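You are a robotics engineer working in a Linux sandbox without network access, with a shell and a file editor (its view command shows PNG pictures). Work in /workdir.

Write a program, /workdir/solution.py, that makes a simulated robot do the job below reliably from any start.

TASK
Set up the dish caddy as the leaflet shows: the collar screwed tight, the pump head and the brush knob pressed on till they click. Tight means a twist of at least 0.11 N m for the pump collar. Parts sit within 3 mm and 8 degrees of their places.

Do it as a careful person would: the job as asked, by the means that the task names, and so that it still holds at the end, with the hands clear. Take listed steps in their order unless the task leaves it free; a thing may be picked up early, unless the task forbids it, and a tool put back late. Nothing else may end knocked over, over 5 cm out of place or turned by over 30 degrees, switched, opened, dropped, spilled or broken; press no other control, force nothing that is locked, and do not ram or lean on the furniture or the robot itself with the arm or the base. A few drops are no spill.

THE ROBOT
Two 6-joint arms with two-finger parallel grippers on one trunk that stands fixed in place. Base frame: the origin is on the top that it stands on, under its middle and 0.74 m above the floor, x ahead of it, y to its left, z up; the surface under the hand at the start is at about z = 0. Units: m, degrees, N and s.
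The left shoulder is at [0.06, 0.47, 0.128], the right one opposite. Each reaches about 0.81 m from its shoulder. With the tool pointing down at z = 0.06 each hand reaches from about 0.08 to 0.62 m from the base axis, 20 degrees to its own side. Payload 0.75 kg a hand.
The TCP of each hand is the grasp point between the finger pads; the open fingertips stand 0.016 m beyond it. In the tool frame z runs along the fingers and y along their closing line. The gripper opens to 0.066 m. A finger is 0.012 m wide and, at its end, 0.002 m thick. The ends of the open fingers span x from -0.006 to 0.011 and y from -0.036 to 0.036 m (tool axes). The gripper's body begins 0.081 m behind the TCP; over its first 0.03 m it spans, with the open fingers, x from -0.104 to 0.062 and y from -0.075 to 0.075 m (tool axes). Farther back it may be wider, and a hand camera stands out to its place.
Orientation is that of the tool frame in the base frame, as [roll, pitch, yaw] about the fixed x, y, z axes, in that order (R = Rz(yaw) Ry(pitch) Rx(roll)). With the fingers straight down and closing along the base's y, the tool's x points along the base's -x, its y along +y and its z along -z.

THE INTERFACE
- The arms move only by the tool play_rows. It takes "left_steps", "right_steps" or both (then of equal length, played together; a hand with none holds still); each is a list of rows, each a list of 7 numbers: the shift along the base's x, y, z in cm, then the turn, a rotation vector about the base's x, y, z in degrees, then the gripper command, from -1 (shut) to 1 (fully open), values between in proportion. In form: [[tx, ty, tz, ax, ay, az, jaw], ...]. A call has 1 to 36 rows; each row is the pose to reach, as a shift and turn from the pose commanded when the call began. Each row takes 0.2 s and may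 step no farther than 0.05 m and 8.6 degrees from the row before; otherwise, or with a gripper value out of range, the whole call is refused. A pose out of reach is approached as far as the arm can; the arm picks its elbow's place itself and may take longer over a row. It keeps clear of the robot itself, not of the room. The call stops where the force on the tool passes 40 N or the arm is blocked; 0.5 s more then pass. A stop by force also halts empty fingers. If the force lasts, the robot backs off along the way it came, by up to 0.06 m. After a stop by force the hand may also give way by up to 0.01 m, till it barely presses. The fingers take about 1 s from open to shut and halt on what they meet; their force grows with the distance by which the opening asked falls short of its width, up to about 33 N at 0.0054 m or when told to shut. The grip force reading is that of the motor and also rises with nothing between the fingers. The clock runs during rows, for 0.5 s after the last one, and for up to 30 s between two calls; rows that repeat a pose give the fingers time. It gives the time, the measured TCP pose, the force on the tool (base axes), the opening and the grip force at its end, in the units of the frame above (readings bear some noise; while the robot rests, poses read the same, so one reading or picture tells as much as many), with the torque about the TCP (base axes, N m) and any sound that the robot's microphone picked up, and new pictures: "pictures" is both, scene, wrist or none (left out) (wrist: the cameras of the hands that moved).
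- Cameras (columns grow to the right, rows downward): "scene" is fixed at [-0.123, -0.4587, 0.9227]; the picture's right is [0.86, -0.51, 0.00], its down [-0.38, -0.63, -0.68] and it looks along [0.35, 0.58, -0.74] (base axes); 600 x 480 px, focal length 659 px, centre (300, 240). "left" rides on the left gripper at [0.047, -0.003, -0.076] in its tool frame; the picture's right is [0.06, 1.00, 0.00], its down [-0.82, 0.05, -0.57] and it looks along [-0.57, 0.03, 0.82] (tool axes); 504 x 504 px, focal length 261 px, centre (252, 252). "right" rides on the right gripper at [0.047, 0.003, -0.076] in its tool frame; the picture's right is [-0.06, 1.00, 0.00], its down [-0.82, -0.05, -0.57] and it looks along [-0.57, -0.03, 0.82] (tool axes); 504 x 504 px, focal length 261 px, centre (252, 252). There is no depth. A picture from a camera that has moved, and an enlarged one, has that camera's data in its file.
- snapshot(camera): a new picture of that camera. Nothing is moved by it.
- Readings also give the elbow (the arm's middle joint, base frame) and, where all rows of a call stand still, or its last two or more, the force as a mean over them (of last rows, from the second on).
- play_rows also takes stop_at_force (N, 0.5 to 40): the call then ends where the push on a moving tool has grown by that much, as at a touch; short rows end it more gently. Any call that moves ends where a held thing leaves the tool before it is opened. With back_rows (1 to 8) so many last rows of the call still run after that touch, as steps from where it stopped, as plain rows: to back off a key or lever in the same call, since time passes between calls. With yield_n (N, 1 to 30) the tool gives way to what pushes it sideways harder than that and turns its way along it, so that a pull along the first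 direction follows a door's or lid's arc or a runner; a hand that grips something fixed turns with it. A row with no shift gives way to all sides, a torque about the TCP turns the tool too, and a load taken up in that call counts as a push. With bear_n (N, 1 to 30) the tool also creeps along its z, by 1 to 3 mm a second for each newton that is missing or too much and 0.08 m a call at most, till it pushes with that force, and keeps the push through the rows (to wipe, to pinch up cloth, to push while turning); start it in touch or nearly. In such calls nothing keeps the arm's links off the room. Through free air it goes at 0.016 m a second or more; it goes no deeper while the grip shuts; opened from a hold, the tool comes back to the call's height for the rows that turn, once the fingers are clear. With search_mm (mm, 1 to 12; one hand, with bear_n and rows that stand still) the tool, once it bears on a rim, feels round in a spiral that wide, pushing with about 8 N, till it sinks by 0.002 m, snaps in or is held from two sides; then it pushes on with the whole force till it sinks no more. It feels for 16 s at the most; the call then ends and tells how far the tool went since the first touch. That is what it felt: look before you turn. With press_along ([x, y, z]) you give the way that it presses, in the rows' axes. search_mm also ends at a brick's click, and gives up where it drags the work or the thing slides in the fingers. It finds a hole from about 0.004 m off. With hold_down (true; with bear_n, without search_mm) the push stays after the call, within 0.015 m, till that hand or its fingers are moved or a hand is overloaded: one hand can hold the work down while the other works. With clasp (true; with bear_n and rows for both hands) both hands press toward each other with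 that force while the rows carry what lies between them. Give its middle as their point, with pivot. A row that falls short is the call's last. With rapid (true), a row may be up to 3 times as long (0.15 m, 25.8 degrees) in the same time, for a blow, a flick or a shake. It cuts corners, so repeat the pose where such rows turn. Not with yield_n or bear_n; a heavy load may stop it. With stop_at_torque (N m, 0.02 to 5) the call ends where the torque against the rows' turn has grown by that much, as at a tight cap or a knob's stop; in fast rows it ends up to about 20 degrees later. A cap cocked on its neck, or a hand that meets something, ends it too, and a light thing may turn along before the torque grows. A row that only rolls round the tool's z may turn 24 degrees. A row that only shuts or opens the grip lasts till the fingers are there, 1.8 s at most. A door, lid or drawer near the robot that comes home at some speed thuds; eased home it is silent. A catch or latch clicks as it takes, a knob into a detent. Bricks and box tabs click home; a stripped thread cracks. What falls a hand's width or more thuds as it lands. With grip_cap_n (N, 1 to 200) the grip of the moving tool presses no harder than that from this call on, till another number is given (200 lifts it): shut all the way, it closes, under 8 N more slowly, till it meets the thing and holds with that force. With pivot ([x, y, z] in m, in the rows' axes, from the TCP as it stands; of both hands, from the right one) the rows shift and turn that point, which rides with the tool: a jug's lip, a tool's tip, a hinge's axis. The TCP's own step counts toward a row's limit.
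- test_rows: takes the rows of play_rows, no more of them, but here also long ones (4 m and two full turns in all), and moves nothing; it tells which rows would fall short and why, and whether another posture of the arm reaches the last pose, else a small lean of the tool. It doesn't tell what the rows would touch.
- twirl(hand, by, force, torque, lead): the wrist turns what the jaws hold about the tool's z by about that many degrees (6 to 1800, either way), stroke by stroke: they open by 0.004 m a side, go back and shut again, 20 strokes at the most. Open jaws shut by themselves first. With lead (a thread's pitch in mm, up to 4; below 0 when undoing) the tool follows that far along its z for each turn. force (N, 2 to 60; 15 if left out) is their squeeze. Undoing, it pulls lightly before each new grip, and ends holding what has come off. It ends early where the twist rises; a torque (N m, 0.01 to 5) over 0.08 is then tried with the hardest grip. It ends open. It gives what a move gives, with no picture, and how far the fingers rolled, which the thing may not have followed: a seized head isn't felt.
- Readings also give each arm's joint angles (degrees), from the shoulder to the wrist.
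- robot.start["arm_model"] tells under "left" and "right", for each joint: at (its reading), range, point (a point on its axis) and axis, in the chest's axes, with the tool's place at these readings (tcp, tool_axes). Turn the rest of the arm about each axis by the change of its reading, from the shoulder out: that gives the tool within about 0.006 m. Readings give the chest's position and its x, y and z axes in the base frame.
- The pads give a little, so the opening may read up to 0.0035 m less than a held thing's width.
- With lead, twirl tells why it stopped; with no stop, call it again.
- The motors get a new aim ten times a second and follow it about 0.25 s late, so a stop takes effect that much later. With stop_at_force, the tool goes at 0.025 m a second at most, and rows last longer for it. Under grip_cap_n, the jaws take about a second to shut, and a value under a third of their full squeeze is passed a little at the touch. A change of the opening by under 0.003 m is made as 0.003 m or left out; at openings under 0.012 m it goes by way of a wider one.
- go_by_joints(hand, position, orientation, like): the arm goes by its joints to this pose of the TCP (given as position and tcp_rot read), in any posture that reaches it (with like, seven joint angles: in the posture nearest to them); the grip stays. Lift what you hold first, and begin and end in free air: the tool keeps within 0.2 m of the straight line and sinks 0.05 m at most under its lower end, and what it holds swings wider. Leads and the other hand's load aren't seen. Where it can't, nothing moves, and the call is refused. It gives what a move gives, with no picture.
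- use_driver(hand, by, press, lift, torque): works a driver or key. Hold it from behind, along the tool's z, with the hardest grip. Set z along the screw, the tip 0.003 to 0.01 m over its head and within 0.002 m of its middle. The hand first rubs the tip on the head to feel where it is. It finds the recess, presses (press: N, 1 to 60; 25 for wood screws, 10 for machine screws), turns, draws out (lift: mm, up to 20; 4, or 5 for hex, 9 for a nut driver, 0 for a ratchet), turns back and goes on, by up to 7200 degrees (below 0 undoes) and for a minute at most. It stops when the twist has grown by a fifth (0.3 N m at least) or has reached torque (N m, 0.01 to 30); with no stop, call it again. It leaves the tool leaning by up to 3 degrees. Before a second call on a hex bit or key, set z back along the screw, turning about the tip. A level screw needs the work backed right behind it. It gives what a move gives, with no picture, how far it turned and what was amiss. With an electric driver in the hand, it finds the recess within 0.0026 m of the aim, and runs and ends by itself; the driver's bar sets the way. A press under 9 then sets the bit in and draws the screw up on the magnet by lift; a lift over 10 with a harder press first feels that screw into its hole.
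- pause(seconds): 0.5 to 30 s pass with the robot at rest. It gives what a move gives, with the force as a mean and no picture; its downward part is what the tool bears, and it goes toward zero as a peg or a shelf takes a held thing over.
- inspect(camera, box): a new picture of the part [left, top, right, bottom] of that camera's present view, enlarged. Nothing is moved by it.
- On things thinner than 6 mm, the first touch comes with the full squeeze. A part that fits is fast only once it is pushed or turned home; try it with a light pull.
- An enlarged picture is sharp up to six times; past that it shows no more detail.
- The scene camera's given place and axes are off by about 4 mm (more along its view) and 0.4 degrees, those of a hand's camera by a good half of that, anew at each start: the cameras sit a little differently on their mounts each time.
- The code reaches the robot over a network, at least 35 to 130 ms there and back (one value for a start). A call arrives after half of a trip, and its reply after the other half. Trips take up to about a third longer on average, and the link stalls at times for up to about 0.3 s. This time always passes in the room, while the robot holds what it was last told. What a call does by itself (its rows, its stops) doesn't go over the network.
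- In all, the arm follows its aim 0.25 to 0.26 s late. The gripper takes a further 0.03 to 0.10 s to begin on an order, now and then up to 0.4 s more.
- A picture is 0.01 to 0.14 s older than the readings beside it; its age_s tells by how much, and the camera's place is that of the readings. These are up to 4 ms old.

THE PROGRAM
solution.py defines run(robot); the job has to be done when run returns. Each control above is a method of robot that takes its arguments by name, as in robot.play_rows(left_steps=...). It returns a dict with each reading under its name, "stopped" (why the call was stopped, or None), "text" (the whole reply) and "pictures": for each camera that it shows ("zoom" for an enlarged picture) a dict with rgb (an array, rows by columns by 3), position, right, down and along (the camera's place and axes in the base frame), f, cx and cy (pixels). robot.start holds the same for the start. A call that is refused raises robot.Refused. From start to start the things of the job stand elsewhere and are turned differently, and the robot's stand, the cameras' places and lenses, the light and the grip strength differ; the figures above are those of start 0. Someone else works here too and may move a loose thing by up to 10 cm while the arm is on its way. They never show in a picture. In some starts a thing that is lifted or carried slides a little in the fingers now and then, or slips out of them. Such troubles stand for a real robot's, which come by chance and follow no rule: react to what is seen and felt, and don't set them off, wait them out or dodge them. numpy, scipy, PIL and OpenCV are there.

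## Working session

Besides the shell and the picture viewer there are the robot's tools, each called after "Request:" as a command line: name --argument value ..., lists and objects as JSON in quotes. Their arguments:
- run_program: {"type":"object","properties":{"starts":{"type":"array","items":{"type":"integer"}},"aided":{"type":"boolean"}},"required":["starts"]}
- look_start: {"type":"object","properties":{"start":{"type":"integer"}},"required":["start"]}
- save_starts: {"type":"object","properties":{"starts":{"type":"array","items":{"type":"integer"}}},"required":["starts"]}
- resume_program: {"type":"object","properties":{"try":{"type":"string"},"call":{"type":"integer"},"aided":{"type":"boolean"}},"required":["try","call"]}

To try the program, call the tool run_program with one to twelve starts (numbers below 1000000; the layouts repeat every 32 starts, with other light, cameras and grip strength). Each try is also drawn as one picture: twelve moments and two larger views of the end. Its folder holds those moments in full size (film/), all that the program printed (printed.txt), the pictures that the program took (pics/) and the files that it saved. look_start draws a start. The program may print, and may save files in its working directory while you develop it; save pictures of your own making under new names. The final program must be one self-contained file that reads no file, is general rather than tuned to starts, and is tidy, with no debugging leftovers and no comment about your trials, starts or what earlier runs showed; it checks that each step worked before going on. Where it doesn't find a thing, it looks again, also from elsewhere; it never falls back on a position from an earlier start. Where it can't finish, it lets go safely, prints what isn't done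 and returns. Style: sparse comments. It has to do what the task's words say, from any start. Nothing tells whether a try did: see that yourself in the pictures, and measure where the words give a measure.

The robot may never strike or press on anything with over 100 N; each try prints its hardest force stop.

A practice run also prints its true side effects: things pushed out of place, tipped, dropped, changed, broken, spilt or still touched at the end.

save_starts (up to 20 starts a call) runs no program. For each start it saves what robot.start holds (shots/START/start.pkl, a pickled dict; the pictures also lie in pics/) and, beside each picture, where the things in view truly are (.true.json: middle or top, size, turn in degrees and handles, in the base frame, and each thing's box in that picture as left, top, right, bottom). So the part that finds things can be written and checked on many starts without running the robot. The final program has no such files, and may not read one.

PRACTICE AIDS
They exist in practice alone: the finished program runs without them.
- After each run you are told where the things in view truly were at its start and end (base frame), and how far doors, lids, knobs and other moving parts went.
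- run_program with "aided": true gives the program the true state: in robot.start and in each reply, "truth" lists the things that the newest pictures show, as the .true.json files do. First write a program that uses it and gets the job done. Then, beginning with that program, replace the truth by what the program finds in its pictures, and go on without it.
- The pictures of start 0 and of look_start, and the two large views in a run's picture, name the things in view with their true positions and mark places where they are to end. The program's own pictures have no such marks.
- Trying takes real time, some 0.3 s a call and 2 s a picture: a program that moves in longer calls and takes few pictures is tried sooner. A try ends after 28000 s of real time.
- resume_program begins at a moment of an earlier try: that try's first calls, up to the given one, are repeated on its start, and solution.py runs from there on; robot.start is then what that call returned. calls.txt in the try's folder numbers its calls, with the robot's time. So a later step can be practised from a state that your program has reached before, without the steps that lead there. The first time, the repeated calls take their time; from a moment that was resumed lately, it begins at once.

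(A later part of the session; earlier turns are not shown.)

```bash
cd /workdir && cat src/a_geometry.py src/b_arm.py
```

```text
"""Sets up the dish caddy.

Every part is an outline model fitted to the hand camera's pictures. The caddy
serves as the gauge for the hand's true pose, and the joints are steered with
their friction allowed for.
"""
import contextlib
import itertools

import cv2
import numpy as np
from scipy import ndimage
from scipy.spatial.transform import Rotation

MM = 1e-3
DEG = np.pi / 180


# ---------------------------------------------------------------- geometry

def pose(position=(0, 0, 0), rotation=None, yaw=0.0):
    T = np.eye(4)
    T[:3, 3] = position
    if rotation is None:
        T[:2, :2] = [[np.cos(yaw), -np.sin(yaw)], [np.sin(yaw), np.cos(yaw)]]
    else:
        T[:3, :3] = rotation
    return T


def turn(rotvec):
    return cv2.Rodrigues(np.array(rotvec, float))[0]


def rotvec_of(R):
    return Rotation.from_matrix(R).as_rotvec()


def inv(T):
    return pose(-T[:3, :3].T @ T[:3, 3], T[:3, :3].T)


def apply(T, points):
    return points @ T[:3, :3].T + T[:3, 3]


def twist(v):
    return pose(v[:3], turn(v[3:]))


def untwist(T):
    return np.r_[T[:3, 3], rotvec_of(T[:3, :3])]


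def shifted(T, by):
    return pose(T[:3, 3] + by, T[:3, :3])


def up(poses, height):
    return pose((0, 0, height)) @ poses


def back(poses, distance):
    return poses @ pose((0, 0, -distance))


def yaw_of(T):
    return np.arctan2(T[1, 0], T[0, 0])


def tilt_of(T):
    return np.arccos(np.clip(T[2, 2], -1, 1))


def wrap(angle, period=2 * np.pi):
    return (angle + period / 2) % period - period / 2


def unit(v):
    return v / (np.linalg.norm(v, axis=-1, keepdims=True) + 1e-12)


def spread(xy, z, tilt, yaw):
    """Standard deviations of a pose, given in mm and degrees."""
    return np.array([xy * MM, xy * MM, z * MM, tilt * DEG, tilt * DEG, yaw * DEG])


class Frame:
    """A pose in a parent frame; a fit may correct it, along and about the axes of its pivot."""

    def __init__(self, T, parent=None):
        self.T, self.parent, self.unknown, self.pivot = T, parent, self, np.eye(4)

    def chain(self):
        return [self] + (self.parent.chain() if self.parent else [])

    def world(self):
        return self.parent.world() @ self.T if self.parent else self.T

    def attach(self, parent):
        self.T = inv(parent.world()) @ self.world() if parent else self.world()
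        self.parent, self.pivot = parent, np.eye(4)

    def sensitivity(self):
        R, p = self.pivot[:3, :3], self.pivot[:3, 3]
        return np.block([[R, np.cross(p, R.T).T], [0 * R, R]])

    def deviation(self, mean):
        return untwist(inv(mean @ self.pivot) @ self.T @ self.pivot)

    def correct(self, step):
        self.T = self.T @ self.pivot @ twist(step) @ inv(self.pivot)


class Posture:
    """Where an arm's calibration puts its tool at these joint readings."""

    def __init__(self, arm, q):
        self.unknown, self.q, self.error, self.T = arm, q, None, None

    def chain(self):
        return [self]

    def world(self):
        if self.error is not self.unknown.error:
            self.error, self.T = self.unknown.error, self.unknown.tool(self.q)
        return self.T

    def sensitivity(self):
        return self.unknown.sensitivity(self.q)


def ring(z, radius, hx=None, hy=None, edge=1.0):
    """A circle or rounded rectangle, in mm; edge is how well it shows in a picture."""
    return z * MM, radius * MM, (hx or radius) * MM, (hy or radius) * MM, edge


class Loft:
    """A solid, or a hole, swept through level rings."""

    CORNERS = ((1, 1), (-1, 1), (-1, -1), (1, -1))

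    def __init__(self, *rings, at=(0, 0), hole=False, sides=1.0):
        self.rings, self.at, self.hole, self.sides = np.array(rings), np.array(at) * MM, hole, sides
        self.round = np.allclose(self.rings[:, 1], self.rings[:, 2])

    def distance(self, points):
        z, heights = points[..., 2], self.rings[:, 0]
        r, hx, hy = (np.interp(z, heights, self.rings[:, k]) for k in (1, 2, 3))
        x = np.abs(points[..., 0] - self.at[0]) - hx + r
        y = np.abs(points[..., 1] - self.at[1]) - hy + r
        side = np.hypot(np.maximum(x, 0), np.maximum(y, 0)) + np.minimum(np.maximum(x, y), 0) - r
        end = np.maximum(heights[0] - z, z - heights[-1])
        return np.hypot(np.maximum(side, 0), np.maximum(end, 0)) + np.minimum(np.maximum(side, end), 0)

    def rim(self, index, step):
        z, r, hx, hy, edge = self.rings[index]
        angles, centres = [], []
        arc = max(int(np.pi / 2 * r / step), 7 if self.round else 1)
        for k, corner in enumerate(self.CORNERS):
            a = np.array([hx - r, hy - r]) * corner
            b = np.array([hx - r, hy - r]) * self.CORNERS[(k + 1) % 4]
            n = int(np.linalg.norm(b - a) / step)
            angles += [(k + (i + 0.5) / arc) * np.pi / 2 for i in range(arc)] + [(k + 1) * np.pi / 2] * n
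            centres += [a] * arc + [a + (b - a) * (i + 0.5) / n for i in range(n)]
        c, s, one = np.cos(angles), np.sin(angles), np.ones(len(angles))
        return np.c_[self.at + centres + r * np.c_[c, s], z * one, -s, c, 0 * one, edge * one]

    def limbs(self, eye, step):
        """The outline of the side as seen from eye."""
        found = []
        for low, high in zip(self.rings, self.rings[1:]):
            n = int((high[0] - low[0]) / step)
            if n == 0 or self.hole or not self.sides:
                continue
            slope = (low[1] - high[1]) / (high[0] - low[0])
            for corner in [(0, 0)] if self.round else self.CORNERS:
                a, b = (self.at + (r[2:4] - r[1]) * corner for r in (low, high))
                to_eye = eye[:2] - a
                cos = (low[1] - slope * (eye[2] - low[0])) / (np.hypot(*to_eye) + 1e-9)
                for sign in (1, -1) if abs(cos) < 1 else ():
                    angle = np.arctan2(to_eye[1], to_eye[0]) + sign * np.arccos(cos)
                    out = np.array([np.cos(angle), np.sin(angle)])
                    if np.all(out * corner >= 0):
                        found.append(segment(np.r_[a + low[1] * out, low[0]],
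                                             np.r_[b + high[1] * out, high[0]], n, self.sides))
        return found


def segment(a, b, n, weight=1.0):
    """Edge samples, each a row of point, direction and weight."""
    t = (np.arange(n)[:, None] + 0.5) / n
    return np.c_[a + (b - a) * t, np.tile(np.r_[unit(b - a), weight], (n, 1))]


class Shape:
    RAY = np.r_[np.arange(1, 40, 1.3), np.arange(40, 130, 3)] * MM

    def __init__(self, *lofts, step=2.0):
        self.lofts, self.step = lofts, step * MM
        self.solids = [loft for loft in lofts if not loft.hole]
        self.rims = np.vstack([loft.rim(i, self.step) for loft in lofts
                               for i in np.flatnonzero(loft.rings[:, 4])])
        self.skin = np.vstack([loft.rim(i, 3 * self.step)[:, :3] for loft in self.solids
                               for i in range(len(loft.rings))])
        self.height = self.skin[:, 2].max()
        self.radius = np.hypot(*self.skin[:, :2].T).max()

    def distance(self, points):
        return np.min([loft.distance(points) for loft in self.solids], axis=0)

    def hides(self, points, eye):
        """Which of the points this shape covers as seen from eye."""
        middle = np.array([0, 0, self.height / 2])
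        size = np.hypot(self.radius, self.height / 2)
        ray = unit(eye - points)
        along = np.sum((middle - points) * ray, axis=1)
        near = np.linalg.norm(points + ray * np.maximum(along, 0)[:, None] - middle, axis=1) < size
        begin = np.maximum(along[near] - size, 0)
        probe = points[near, None] + ray[near, None] * (begin[:, None] + self.RAY)[..., None]
        inside = np.zeros(probe.shape[:2], bool)
        for loft in self.lofts:
            d = loft.distance(probe)
            inside = inside & (d > 0.15 * MM) if loft.hole else inside | (d < -0.15 * MM)
        near[near] = inside.any(axis=1)
        return near

    def edges(self, eye):
        return np.vstack([self.rims] + [limb for loft in self.lofts for limb in loft.limbs(eye, self.step)])
from a_geometry import *  #dev


# --------------------------------------------------------------------- arm

OPEN = 0.066
DOWN = pose(rotation=np.diag([-1.0, 1, -1]))


class Trouble(Exception):
    """A step went wrong in a way that a fresh attempt may mend."""


class Arm:
    """An arm's kinematics, their calibration, and moves that allow for joint friction."""

    AXES = np.eye(3)[[2, 1, 1, 2, 1, 2]]
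    LINKS = np.array([[0, 0, 0], [0.06, 0, 0.3], [0, 0, 0.3], [0, 0, 0], [0, 0, 0], [0, 0, 0.2]])
    LOW = np.array([-170, -95, 22, -80, 12, -168]) * DEG
    HIGH = np.array([170, 67, 170, 80, 122, 168]) * DEG
    FRICTION = np.array([0.16, 1.0, 0.42, 0.12, 0.19, 0.17]) * DEG
    BREAKAWAY = np.array([0.06, 0.1, 0.13, 0.1, 0.08, 0.08]) * DEG
    ERROR_SPREAD = np.r_[np.full(6, 2 * DEG), spread(3, 3, 0.2, 0.2), spread(0.5, 0.7, 0.3, 0.3)]

    def __init__(self, robot, side):
        self.robot, self.side = robot, side
        self.shoulder = np.add(robot.start["arm_model"][side]["point"][1], robot.start["chest position"])
        self.error = np.zeros(18)
        self.sag = np.zeros(6)
        self.opening = OPEN
        self.held = self.mount = self.hold = None
        self.clicked = self.parked = False
        self.hand = Frame(np.eye(4))
        self.read(robot.start)
        self.aim = self.q

    def links(self, q):
        frames = [pose(self.shoulder)]
        for axis, link, angle in zip(self.AXES, self.LINKS, q):
            R = turn(axis * angle)
            frames.append(frames[-1] @ pose(R @ link, R))
        return frames

    def nominal_joints(self, T, beyond=np.nan):
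        """Joint angles for one pose or an array of poses; beyond the arm's length, the elbow gets that angle."""
        upper, bend = np.hypot(*self.LINKS[1, ::2]), np.arctan2(*self.LINKS[1, ::2])
        fore = self.LINKS[2, 2]
        x, y, z = np.moveaxis(T[..., :3, 3] - self.LINKS[5, 2] * T[..., :3, 2] - self.shoulder, -1, 0)
        cos = (x * x + y * y + z * z - upper ** 2 - fore ** 2) / (2 * upper * fore)
        elbow = np.where(np.abs(cos) < 1, np.arccos(np.clip(cos, -1, 1)), beyond)
        waist = np.arctan2(y, x)
        lift = np.arctan2(np.hypot(x, y), z) - np.arctan2(fore * np.sin(elbow), upper + fore * cos)
        angles = np.nan_to_num(np.stack([waist, lift + elbow], axis=-1))
        M = np.swapaxes(Rotation.from_euler("ZY", angles).as_matrix(), -1, -2) @ T[..., :3, :3]
        return np.stack([waist, lift - bend, elbow + bend, np.arctan2(M[..., 1, 2], M[..., 0, 2]),
                         np.arccos(np.clip(M[..., 2, 2], -1, 1)),
                         np.arctan2(M[..., 2, 1], -M[..., 2, 0])], axis=-1)

    def tool(self, q):
        return twist(self.error[6:12]) @ self.links(q + self.error[:6])[-1] @ twist(self.error[12:])

    def joints(self, T):
        T = inv(twist(self.error[6:12])) @ T @ inv(twist(self.error[12:]))
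        return self.nominal_joints(T) - self.error[:6]

    def allows(self, q):
        return np.all((q > self.LOW) & (q < self.HIGH), axis=-1)

    def sensitivity(self, q):
        """How each calibration error moves the tool, in the tool's frame."""
        frames = self.links(q + self.error[:6])
        back = inv(frames[-1])
        hinges = [(back @ frame, axis) for frame, axis in zip(frames, self.AXES)]
        hinges += [(back, axis) for axis in np.eye(3)]
        turns = np.array([np.r_[np.cross(T[:3, 3], T[:3, :3] @ a), T[:3, :3] @ a] for T, a in hinges]).T
        return np.c_[turns[:, :6], np.r_[back[:3, :3], np.zeros((3, 3))], turns[:, 6:], np.eye(6)]

    def deviation(self, mean):
        return self.error - mean

    def correct(self, step):
        self.error = self.error + step

    def read(self, reply):
        self.reply = reply
        rotation = Rotation.from_euler("xyz", reply[self.side + "_tcp_rot"], degrees=True).as_matrix()
        self.q = self.nominal_joints(pose(reply[self.side + "_position"], rotation), beyond=0.0)
        self.width = reply[self.side + "_gripper_width"]
        self.push, self.twist = reply[self.side + "_force"][2], reply[self.side + "_torque"][2]
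        self.clicked |= any(sound in str(reply.get("heard")) for sound in ("snap", "click"))
        self.hand = Frame(self.hand.T, Posture(self, self.q))
        if self.held:
            self.held.parent = self.hand

    def call(self, control, aim, **arguments):
        self.parked = False
        try:
            self.read(control(**arguments))
        except self.robot.Refused as refusal:
            raise Trouble(str(refusal)) from None
        self.aim = self.q if self.reply["stopped"] else aim
        if self.reply["stopped"]:
            raise Trouble(self.reply["stopped"])
        if any("out of reach" in key for key in self.reply):
            self.aim = self.q + self.sag
            raise Trouble("the arm falls short")

    def fold(self):
        """Leave a stretched posture by the joints, where rows might bend the elbow the wrong way."""
        like, q = list(self.reply[self.side + "_joint angles"]), self.q.copy()
        like[1:6:2] = -8, 84, 104
        q[[1, 2, 4]] = np.array(like[1:6:2]) * DEG
        T = self.links(q)[-1]
        self.call(self.robot.go_by_joints, q, hand=self.side, position=T[:3, 3].tolist(), like=like,
                  orientation=Rotation.from_matrix(T[:3, :3]).as_euler("xyz", degrees=True).tolist())

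    def play(self, aims, **options):
        """Send these joint aims as rows."""
        for first in range(0, len(aims), 36):
            start, rows = self.links(self.aim)[-1], []
            for aim in aims[first:first + 36]:
                T = self.links(aim)[-1]
                rows.append([*(T[:3, 3] - start[:3, 3]) * 100, *rotvec_of(T[:3, :3] @ start[:3, :3].T) / DEG,
                             2 * self.opening / OPEN - 1])
            self.call(self.robot.play_rows, aim, **{self.side + "_steps": np.round(rows, 4).tolist()}, **options)

    def follow(self, path, **options):
        """Lead each joint along the path by as much as its friction holds it back."""
        behind, aims = self.q, []
        for q in path:
            behind = np.clip(behind, q - self.BREAKAWAY, q + self.BREAKAWAY)
            aims.append(q + self.sag + self.FRICTION * (q - behind) / self.BREAKAWAY)
        self.play(self.spaced(aims + aims[-1:]), **options)

    def spaced(self, aims):
        rows, last = [], self.aim
        for aim in aims:
            n = int(self.length(last, aim) / 0.04) + 1
            rows += [last + (aim - last) * (k + 1) / n for k in range(n)]
            last = aim
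        return rows

    def length(self, a, b):
        step = untwist(inv(self.links(a)[-1]) @ self.links(b)[-1])
        return max(np.linalg.norm(step[:3]), 0.3 * np.linalg.norm(step[3:]), 0.3 * np.abs(a - b).max())

    def travel(self, *stations, pace=0.025):
        """Go through free air along straight lines in joint space."""
        corners = np.array([self.q, *stations])
        ends = np.cumsum([0] + [self.length(a, b) + 1e-9 for a, b in zip(corners, corners[1:])])
        along = eased(int(ends[-1] / pace + np.sqrt(ends[-1] / pace) * 2) + 1) * ends[-1]
        self.free_move([np.array([np.interp(s, ends, joint) for joint in corners.T]) for s in along])

    def free_move(self, path):
        far = self.length(self.q, path[-1]) > 0.06
        self.follow(path)
        self.sag = np.clip(self.sag + (path[-1] - self.q) * (0.7 if far else 0.3), -3 * DEG, 3 * DEG)

    def line(self, target, pace, partly=False):
        """Joints along the straight way to a pose; partly, as far as the arm reaches."""
        start = self.hand.world()
        shift, rotation = target[:3, 3] - start[:3, 3], rotvec_of(target[:3, :3] @ start[:3, :3].T)
        size = max(np.linalg.norm(shift), 0.3 * np.linalg.norm(rotation))
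        poses = [pose(start[:3, 3] + shift * t, turn(rotation * t) @ start[:3, :3])
                 for t in eased(int(1.5 * size / pace) + 2)]
        path = self.joints(np.array(poses) @ inv(self.hand.T))
        slack = np.maximum(np.maximum(self.LOW - self.q, self.q - self.HIGH), 0) + 2 * DEG
        fine = np.all((path > self.LOW - slack) & (path < self.HIGH + slack), axis=1)
        if not (partly or fine.all()):
            raise Trouble("out of reach")
        return list(path[np.minimum.accumulate(fine)]) or [self.q]

    def miss(self, target, point=(0, 0, 0)):
        """How far a point of the tool is from where the target pose would have it."""
        point = np.array(point, float)
        return apply(self.hand.world(), point) - apply(target, point)

    def move(self, target, pace=0.015, within=None, point=(0, 0, 0)):
        """Go straight to a pose, and correct until the point is within that distance."""
        for _ in range(4):
            self.free_move(self.line(target, pace))
            if within is None or np.linalg.norm(self.miss(target, point) * (1, 1, 0.4)) < within:
                break

    def retreat(self, target):
        self.free_move(self.line(target, 0.015, partly=True))

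    def touch_down(self):
        """Sink until something bears what the hand holds."""
        here = self.hand.world()
        for height in np.arange(here[2, 3], 0, -0.004):
            self.follow(self.line(up(here, height - here[2, 3]), 0.006, partly=True))
            if self.hand.world()[2, 3] > height + 0.005:
                break

    def grip(self, opening, **options):
        self.opening = min(opening, OPEN)
        self.play([self.aim] * 2, **options)

    def relax(self):
        """Take the lead off the joints, so that they stay put while the fingers move."""
        self.follow([self.q])

    def has_lost_hold(self):
        return self.held is not None and self.width < self.hold


def eased(n):
    return (1 - np.cos(np.arange(1, n + 1) / n * np.pi)) / 2
```

```bash
cd /workdir && cat src/c_vision.py src/d_parts.py src/e_detect.py
```

```text
from a_geometry import *  #dev


# ------------------------------------------------------------------ vision

FINGER_OUTLINE = np.array([[15.0, 15.4, -15], [8.7, 1.6, 16.5], [8.7, 0, 16.5],
                           [-1.2, 0, 16.6], [-21.9, 5.8, -40]]) * MM
FINGER_BULK = np.array([[-1.2, 0, 16.6], [8.7, 0, 16.5], [8.7, 1.7, 16.5], [-1.2, 1.7, 16.6],
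                        [-23, 5.5, -42], [22, 5.5, -42], [20, 27, -42], [-23, 27, -42],
                        [-22, 5.5, -65], [26, 5.5, -52], [26, 34, -42], [26, 90, -52]]) * MM


def grid(centre, half, cell, z):
    x, y = (c + np.arange(-round(h / cell), round(h / cell) + 1) * cell for c, h in zip(centre, half))
    return np.stack(np.meshgrid(x, y, [z]), axis=-1)[:, :, 0]


class View:
    """A picture and the frame of its camera."""

    def __init__(self, picture, camera, opening=None):
        self.rgb, self.f, self.camera = picture["rgb"], picture["f"], camera
        self.centre = np.array([picture["cx"], picture["cy"]]) - 0.5
        self.image = cv2.GaussianBlur(self.rgb.astype(np.float32), (0, 0), 0.6)
        self.opening, self.range = opening, 1.6 if opening is None else 0.62
        self.clear = np.ones(self.rgb.shape[:2], np.uint8)
        if opening is not None:
            self.mask_fingers()
        self.grey = self.table_grey()
        self.glare = cv2.erode(self.image.min(axis=2), np.ones((5, 5))) > 232

    def mask_fingers(self):
        self.clear[:] = 1
        for side in (1, -1):
            corners = (FINGER_BULK + (0, self.opening / 2, 0)) * (1, side, 1)
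            pixels = self.project(apply(inv(self.camera.T), corners))
            cv2.fillConvexPoly(self.clear, cv2.convexHull(np.round(pixels).astype(np.int32)), 0)
        margin = 2 * int(1.5 + self.f / 260) + 1
        self.clear = cv2.erode(self.clear, np.ones((margin, margin), np.uint8))

    def project(self, points):
        return points[..., :2] / np.maximum(points[..., 2:], 1e-3) * self.f + self.centre

    def pixels(self, points):
        return self.project(apply(inv(self.camera.world()), points))

    def shows(self, pixels):
        h, w = self.clear.shape
        x, y = np.moveaxis(np.round(np.clip(pixels, 0, (w - 1, h - 1))).astype(int), -1, 0)
        return (x > 2) & (y > 2) & (x < w - 3) & (y < h - 3) & (self.clear[y, x] > 0)

    def dazzled(self, pixels):
        return self.glare[tuple(np.round(pixels).astype(int).T[::-1])]

    def sample(self, pixels):
        pixels = pixels.astype(np.float32)
        return cv2.remap(self.image, pixels[..., 0], pixels[..., 1], cv2.INTER_CUBIC,
                         borderMode=cv2.BORDER_REPLICATE)

    def colours(self, pixels):
        """Chroma and log brightness, taken against the grey of the table."""
        colour = np.maximum(self.sample(pixels) + 4, 1) / (self.grey + 4)
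        total = colour.sum(axis=-1, keepdims=True)
        return np.concatenate([-np.diff(colour, axis=-1) / total, np.log(total / 3)], axis=-1)

    def table_grey(self):
        pixels = self.pixels(grid((0.22, 0.2), (0.24, 0.36), 0.008, 0.0)).reshape(-1, 2)
        colour = self.sample(pixels[None])[0][self.shows(pixels)]
        colour = colour[(np.ptp(colour, axis=1) < 0.2 * colour.max(axis=1)) & (colour.max(axis=1) > 70)]
        return np.median(colour, axis=0) if len(colour) > 20 else np.array([150.0, 148, 140])

    def normals(self, T, edges):
        pixels = self.project(apply(T, edges[:, :3]))
        along = unit(self.project(apply(T, edges[:, :3] + edges[:, 3:6] * 1e-4)) - pixels)
        return pixels, np.c_[along[:, 1], -along[:, 0]]

    def slopes(self, pixels, normal, offsets):
        """The change of colour across each edge sample, at these offsets along its normal."""
        line = pixels[:, None] + normal[:, None] * offsets[None, :, None]
        along = np.c_[-normal[:, 1], normal[:, 0]][:, None]
        profile = sum(self.sample(line + k * along) for k in (-1.2, 0, 1.2)) / 3
        return profile[:, 2:] - profile[:, :-2], profile[:, 1:-1]


def peak(strength, score, offsets):
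    """Place and height of the best local maximum in each row."""
    is_peak = (strength[:, 1:-1] >= strength[:, :-2]) & (strength[:, 1:-1] > strength[:, 2:])
    score = score[:, 1:-1] * is_peak
    k, rows = score.argmax(axis=1) + 1, np.arange(len(score))
    a, b, c = strength[rows, k - 1], strength[rows, k], strength[rows, k + 1]
    place = offsets[k] + np.clip(0.25 * (a - c) / np.minimum(a - 2 * b + c, -1e-6), -0.25, 0.25)
    return place, b * (score.max(axis=1) > 0)


class Match:
    """Edge samples of a frame, each with the line in the picture that it should lie on."""

    def __init__(self, view, frame, points, targets, normal, weight):
        self.view, self.frame, self.points = view, frame, points
        self.targets, self.normal, self.weight = targets, normal, weight

    def residuals(self):
        in_camera = apply(inv(self.view.camera.world()) @ self.frame.world(), self.points)
        return np.sum((self.view.project(in_camera) - self.targets) * self.normal, axis=1), in_camera

    def linearise(self, columns, size):
        error, p = self.residuals()
        slope = np.c_[self.normal, -np.sum(self.normal * p[:, :2], axis=1) / p[:, 2]] * self.view.f / p[:, 2:]
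        J = np.zeros((len(error), size))
        for sign, frame in ((1, self.frame), (-1, self.view.camera)):
            for link in frame.chain():
                if link.unknown in columns:
                    T = inv(link.world()) @ self.view.camera.world()
                    push = slope @ T[:3, :3].T
                    J[:, columns[link.unknown]] += sign * np.c_[push, np.cross(apply(T, p), push)] @ link.sensitivity()
        return error, J

    def support(self, tolerance=0.8):
        """The weight of the samples that lie on an edge in the picture."""
        return np.sum(self.weight * np.exp(-(self.residuals()[0] / tolerance) ** 2))


def visible_edges(view, thing, others):
    T, eye = thing.world(), view.camera.world()[:3, 3]
    edges = thing.shape.edges(apply(inv(T), eye))
    in_camera = apply(inv(view.camera.world()) @ T, edges[:, :3])
    edges = edges[view.shows(view.project(in_camera)) & (in_camera[:, 2] > 0.02)]
    for other in dict.fromkeys([thing, *others]):
        if len(edges):
            back = inv(other.world())
            edges = edges[~other.shape.hides(apply(back @ T, edges[:, :3]), apply(back, eye))]
    return edges


def match_edges(view, frame, edges, reach):
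    pixels, normal = view.normals(inv(view.camera.world()) @ frame.world(), edges)
    offsets = np.arange(-np.ceil(reach) - 1, np.ceil(reach) + 1.01, 0.5)
    strength = np.linalg.norm(view.slopes(pixels, normal, offsets)[0], axis=2)
    offsets = offsets[1:-1]
    place, height = peak(strength, np.sqrt(strength) * np.exp(-(offsets / reach) ** 2), offsets)
    targets = pixels + normal * place[:, None]
    weight = edges[:, 6] * np.clip((height - 2) / 10, 0, 1) * view.shows(targets)
    return Match(view, frame, edges[:, :3], targets, normal, weight)


def solve(matches, priors, scale, rounds=2):
    """Correct the unknowns, each given with its prior mean and spread, so that the matches agree."""
    stiffness = np.concatenate([sigma for _, sigma in priors.values()]) ** -2.0
    ends = np.cumsum([0] + [len(sigma) for _, sigma in priors.values()])
    columns = {unknown: slice(a, b) for unknown, a, b in zip(priors, ends, ends[1:])}
    for _ in range(rounds):
        H = np.diag(stiffness)
        b = stiffness * np.concatenate([unknown.deviation(mean) for unknown, (mean, _) in priors.items()])
        for match in matches:
            error, J = match.linearise(columns, len(b))
            weight = match.weight / (1 + (error / scale) ** 2) ** 2
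            H += J.T @ (J * weight[:, None])
            b += J.T @ (weight * error)
        step = np.linalg.solve(H, -b)
        for unknown, column in columns.items():
            unknown.correct(step[column])


def refine(sightings, priors, reaches):
    """Fit edges given as (view, frame, samples), narrowing the search step by step."""
    for reach in reaches:
        matches = [match_edges(view, frame, edges, reach) for view, frame, edges in sightings]
        solve(matches, priors, reach / 2)
    return matches


def placement(picture):
    axes = np.array([picture["right"], picture["down"], picture["along"]]).T
    return pose(picture["position"], Rotation.from_matrix(axes).as_matrix())


def finger_edges(opening):
    """The fingers' outline, directed so that the normals point off the fingers."""
    edges = []
    for side in (1, -1):
        a, b, _, _, e = corners = (FINGER_OUTLINE + (0, opening / 2, 0)) * (1, side, 1)
        for start, end, n in ((b, a, 14), (corners[3], corners[2], 6), (e, corners[3], 20)):
            edges.append(segment(start + (end - start) * 0.06, end - (end - start) * 0.06, n)
                         * [1, 1, 1, side, side, side, 1])
    return np.vstack(edges)


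def find_mount(pictures, nominal):
    """Where the camera sits on the hand, from the fingers in (picture, opening) pairs."""
    hand = Frame(np.eye(4))
    camera = Frame(nominal, hand)
    views = [(View(picture, camera), finger_edges(opening)) for picture, opening in pictures]
    for reach in (16, 10, 6, 3, 2, 2):
        matches = []
        for view, edges in views:
            pixels, normal = view.normals(inv(camera.T), edges)
            offsets = np.arange(-reach - 1, reach + 1.01, 0.5)
            slope, colour = view.slopes(pixels, normal, offsets)
            rise = slope.mean(axis=2) * (colour.mean(axis=2) - slope.mean(axis=2) / 2 < 120)
            place, height = peak(rise, np.maximum(rise, 0), offsets[1:-1])
            matches.append(Match(view, hand, edges[:, :3], pixels + normal * place[:, None], normal,
                                 np.clip(height / 25, 0, 1) ** 2))
        solve(matches, {camera: (nominal, spread(4, 4, 0.45, 0.45))}, max(0.5, reach * 0.3), 3)
    return camera.T
from c_vision import *  #dev


# ------------------------------------------------------------------- parts

def well(at, floor, top, *section):
    return Loft(ring(floor, *section, edge=0), ring(top, *section), ring(top + 5, *section, edge=0),
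                at=(at, 0), hole=True)


def sponge_shape(width):
    section = 0.12 * width, width / 2, 33
    return Shape(Loft(ring(1.5, *section, 0.5), ring(72.4 - 0.1 * width, *section)))


SHAPES = {
    "caddy": Shape(Loft(ring(0, 11, 97.7, 46.8, 0), ring(34, 10.4, 97.7, 46.8), sides=0),
                   well(-64, 6, 34, 4.5, 25.5, 25.5), well(4, 20, 34, 27.5), well(68, 6, 34, 3.4, 19.5, 38.5),
                   step=3),
    "bottle": Shape(Loft(ring(1.5, 4.8, 24.8, 24.8, 0.5), ring(86.7, 4.8, 24.8, 24.8)),
                    Loft(ring(86.7, 12.3, edge=0.3), ring(102.8, 12.3)), well(0, 20, 102.8, 8.3), step=3),
    "holder": Shape(Loft(ring(0, 22, edge=0.5), ring(45.9, 22)), well(0, 8, 45.9, 4.5)),
    "pump": Shape(Loft(ring(0, 2.9, edge=0), ring(64, 2.9, edge=0), ring(70.5, 7.7, edge=0.5), ring(91, 7.7, edge=0)),
                  Loft(ring(91, 12.3, edge=0), ring(92.2, 12.3)),
                  Loft(ring(92.2, 6, edge=0), ring(110.3, 6, edge=0.5)),
                  Loft(ring(110.3, 4, edge=0), ring(120, 4, edge=0.5))),
    "collar": Shape(Loft(ring(0, 16.1, edge=0.7), ring(15.7, 16.1)), well(0, -1, 15.7, 6.2)),
    "head": Shape(Loft(ring(0, 10.5, edge=0.5), ring(17.5, 10.4)),
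                  Loft(ring(13.2, 1, 4, 13.5, 0.3), ring(15.8, 1, 4, 13.5), at=(0, -21.6)), step=1.5),
    "cup": Shape(Loft(ring(1.5, 27, edge=0.5), ring(25.8, 27)), well(0, 3, 25.8, 23.6)),
    "brush": Shape(Loft(ring(0, 20, edge=0), ring(23.5, 20, edge=0), sides=0),
                   Loft(ring(23.5, 22), ring(34.4, 22), ring(36.5, 20.2, edge=0)),
                   Loft(ring(36.5, 6, edge=0.5), ring(45.3, 6, edge=0.5))),
    "knob": Shape(Loft(ring(1.5, 16.8, edge=0.7), ring(18.2, 16.8, edge=0), ring(25.7, 14.2))),
    "basket": Shape(Loft(ring(1.5, 3, 18.9, 37.9, 0.5), ring(45.9, 3, 18.9, 37.9)), well(0, 3, 45.9, 1, 16.9, 35.9)),
    "sponge": sponge_shape(27.6),
}


class Part:
    """What a part looks like from above.

    face is the height of its top outline in mm, tint its red-green and green-blue
    chroma, shade its log brightness against the table with the spread of that, and
    symmetry how many times it repeats in a full turn (0 for a round one).
    """

    def __init__(self, name, face, tint, shade, symmetry):
        self.name, self.shape, self.face = name, SHAPES[name], face * MM
        self.tint, self.shade, self.symmetry = np.array(tint), shade, symmetry

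    def likeness(self, colours):
        size = np.linalg.norm(self.tint)
        along = self.tint / size
        off = colours[..., :2] - self.tint
        chi = ((off @ along / (0.014 + 0.25 * size)) ** 2 + (off @ (-along[1], along[0]) / (0.016 + 0.1 * size)) ** 2
               + ((colours[..., 2] - self.shade[0]) / self.shade[1]) ** 2)
        return (1 + chi / 4) ** -2


PARTS = {part.name: part for part in (
    Part("caddy", 34, (-0.055, -0.027), (-0.1, 0.6), 1),
    Part("bottle", 86.7, (0.21, 0.11), (-0.5, 0.5), 4),
    Part("holder", 45.9, (0.085, 0.115), (-0.12, 0.4), 0),
    Part("pump", 92.2, (-0.001, -0.006), (0.2, 0.3), 0),
    Part("collar", 15.7, (-0.002, -0.016), (-0.95, 0.4), 0),
    Part("head", 17, (-0.003, -0.016), (0.3, 0.3), 1),
    Part("cup", 25.8, (-0.003, -0.007), (0.05, 0.5), 0),
    Part("brush", 34.4, (0.067, 0.119), (0.0, 0.35), 0),
    Part("knob", 24, (-0.2, 0.107), (-0.22, 0.4), 0),
    Part("basket", 45.9, (-0.004, -0.013), (-0.15, 0.6), 2),
    Part("sponge", 69.6, (0.183, 0.2), (-0.18, 0.35), 2),
)}


IN_HOLDER = pose((0, 0, 8 * MM))


class Thing(Frame):
    """A part at its place; home is the pose that a seat or a hand holds it in."""

    def __init__(self, name, T, parent=None):
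        super().__init__(T, parent)
        self.name, self.part, self.shape = name, PARTS[name], SHAPES[name]
        self.home = T if parent else None

    def attach(self, parent):
        super().attach(parent)
        self.home, self.shape = None, SHAPES[self.name]

    def grip(self, T, pad):
        self.T = self.home = T
        self.pivot = inv(T) @ pose(pad)

    def squeeze(self, width):
        if self.name == "sponge":
            self.shape = sponge_shape(max(width / MM - 0.4, 7))
from d_parts import *  #dev


# --------------------------------------------------------------- detection

ABOVE = np.array([0, 0, 10.0])


class Stencil:
    """The outline and the footprint of a part in a resting pose, seen from straight above."""

    def __init__(self, part, rest, level, symmetry):
        self.part, self.rest, self.level, self.symmetry = part, rest, level, symmetry
        shape, eye = part.shape, apply(inv(rest), ABOVE)
        self.cell = 3 * MM if shape.radius > 0.08 else 1.5 * MM
        edges = shape.edges(eye)
        edges = edges[~shape.hides(edges[:, :3], eye)]
        points, along = apply(rest, edges[:, :3]), edges[:, 3:6] @ rest[:3, :3].T
        self.points, self.angles = points[:, :2], np.arctan2(along[:, 0], -along[:, 1])
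        self.weights = edges[:, 6] * np.exp(-((points[:, 2] - level) / 0.008) ** 2) * np.hypot(*along[:, :2].T)
        self.reach = np.hypot(*apply(rest, shape.skin)[:, :2].T).max()
        cells = grid((0, 0), (self.reach, self.reach), self.cell, -MM).reshape(-1, 3)
        self.footprint = cells[shape.hides(apply(inv(rest), cells), eye), :2]
        count = int(2 * np.pi * self.reach / (3 * self.cell) / symmetry) if symmetry else 1
        self.yaws = np.arange(count) * 2 * np.pi / count / max(symmetry, 1)

    def kernel(self, points, values, yaw):
        half = int(self.reach / self.cell) + 2
        x, y = np.round(points @ pose(yaw=yaw)[:2, :2].T / self.cell).astype(int).T + half
        kernel = np.zeros((2 * half + 1, 2 * half + 1), np.float32)
        np.add.at(kernel, (y, x), values)
        return kernel

    def search(self, view, centre, half, count=3):
        """The poses in this patch of the table where the part fits best."""
        cells = grid(centre, np.add(half, self.reach), self.cell, self.level)
        pixels = view.pixels(cells)
        seen = view.shows(pixels) & (np.linalg.norm(cells - view.camera.world()[:3, 3], axis=2) < view.range)
        likeness = (self.part.likeness(view.colours(pixels)) * seen).astype(np.float32)
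        likely = cv2.blur(likeness, (7, 7)) > 0.4
        if not likely.any():
            return []
        border = int(2 * self.reach / self.cell)
        window = tuple(slice(max(k.min() - border, 0), k.max() + border) for k in np.nonzero(likely))
        cells, pixels, seen, likeness = cells[window], pixels[window], seen[window], likeness[window]
        fields = edge_directions(view.sample(pixels), seen)
        best, best_yaw = np.zeros(seen.shape, np.float32), np.zeros(seen.shape)
        for yaw in self.yaws:
            angles = 2 * (self.angles + yaw)
            outline = sum(correlate(field, self.kernel(self.points, self.weights * wave(angles), yaw))
                          for field, wave in zip(fields, (np.cos, np.sin))) / self.weights.sum()
            score = outline * correlate(likeness, self.kernel(self.footprint, 1 / len(self.footprint), yaw))
            best_yaw[score > best] = yaw
            best = np.maximum(best, score)
        best *= np.all(np.abs(cells[..., :2] - centre) <= half, axis=2)
        peaks = np.argwhere((best == ndimage.maximum_filter(best, 9)) & (best > max(0.04, 0.4 * best.max())))
        peaks = sorted(map(tuple, peaks), key=lambda k: -best[k])[:count]
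        return [pose((*cells[k][:2], 0), yaw=best_yaw[k]) @ self.rest for k in peaks]

    def colour_fit(self, view, T):
        flat = T @ inv(self.rest)
        pixels = view.pixels(apply(flat, np.c_[self.footprint, np.full(len(self.footprint), self.level)]))
        seen = view.shows(pixels)
        return self.part.likeness(view.colours(pixels[None])[0])[seen].sum() / max(seen.sum(), 1), seen.mean()


def correlate(image, kernel):
    return cv2.filter2D(image, -1, kernel, borderType=cv2.BORDER_CONSTANT)


def edge_directions(image, seen):
    """Cosine and sine of twice the gradient's direction, fading out on faint edges."""
    dx, dy = (cv2.Sobel(image, -1, *order) / 8 for order in ((1, 0), (0, 1)))
    xx, yy, xy = (dx * dx).sum(axis=2), (dy * dy).sum(axis=2), (dx * dy).sum(axis=2)
    scale = cv2.erode(seen.astype(np.float32), np.ones((3, 3))) / (xx + yy + 80)
    return [cv2.GaussianBlur(field * scale, (0, 0), 0.7) for field in (xx - yy, 2 * xy)]


STANDING = {name: Stencil(part, np.eye(4), part.face, part.symmetry) for name, part in PARTS.items()}


def judge(view, thing, stencil, others=(), freedom=spread(4, 2, 0.5, 6)):
    """Fit a supposed thing to the picture; returns how well it agrees and how much of it shows."""
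    colour, seen = stencil.colour_fit(view, thing.world())
    if seen < 0.3:
        return 0.0, 0.0
    edges = visible_edges(view, thing, others)
    if len(edges) < 12:
        return 0.0, 0.0
    size = view.f * 0.004 / np.linalg.norm(thing.world()[:3, 3] - view.camera.world()[:3, 3])
    match, = refine([(view, thing, edges)], {thing: (thing.T, freedom)}, (size + 1.5, size / 2 + 1.5, 2))
    return match.support() / edges[:, 6].sum() * np.sqrt(stencil.colour_fit(view, thing.world())[0]), seen
```

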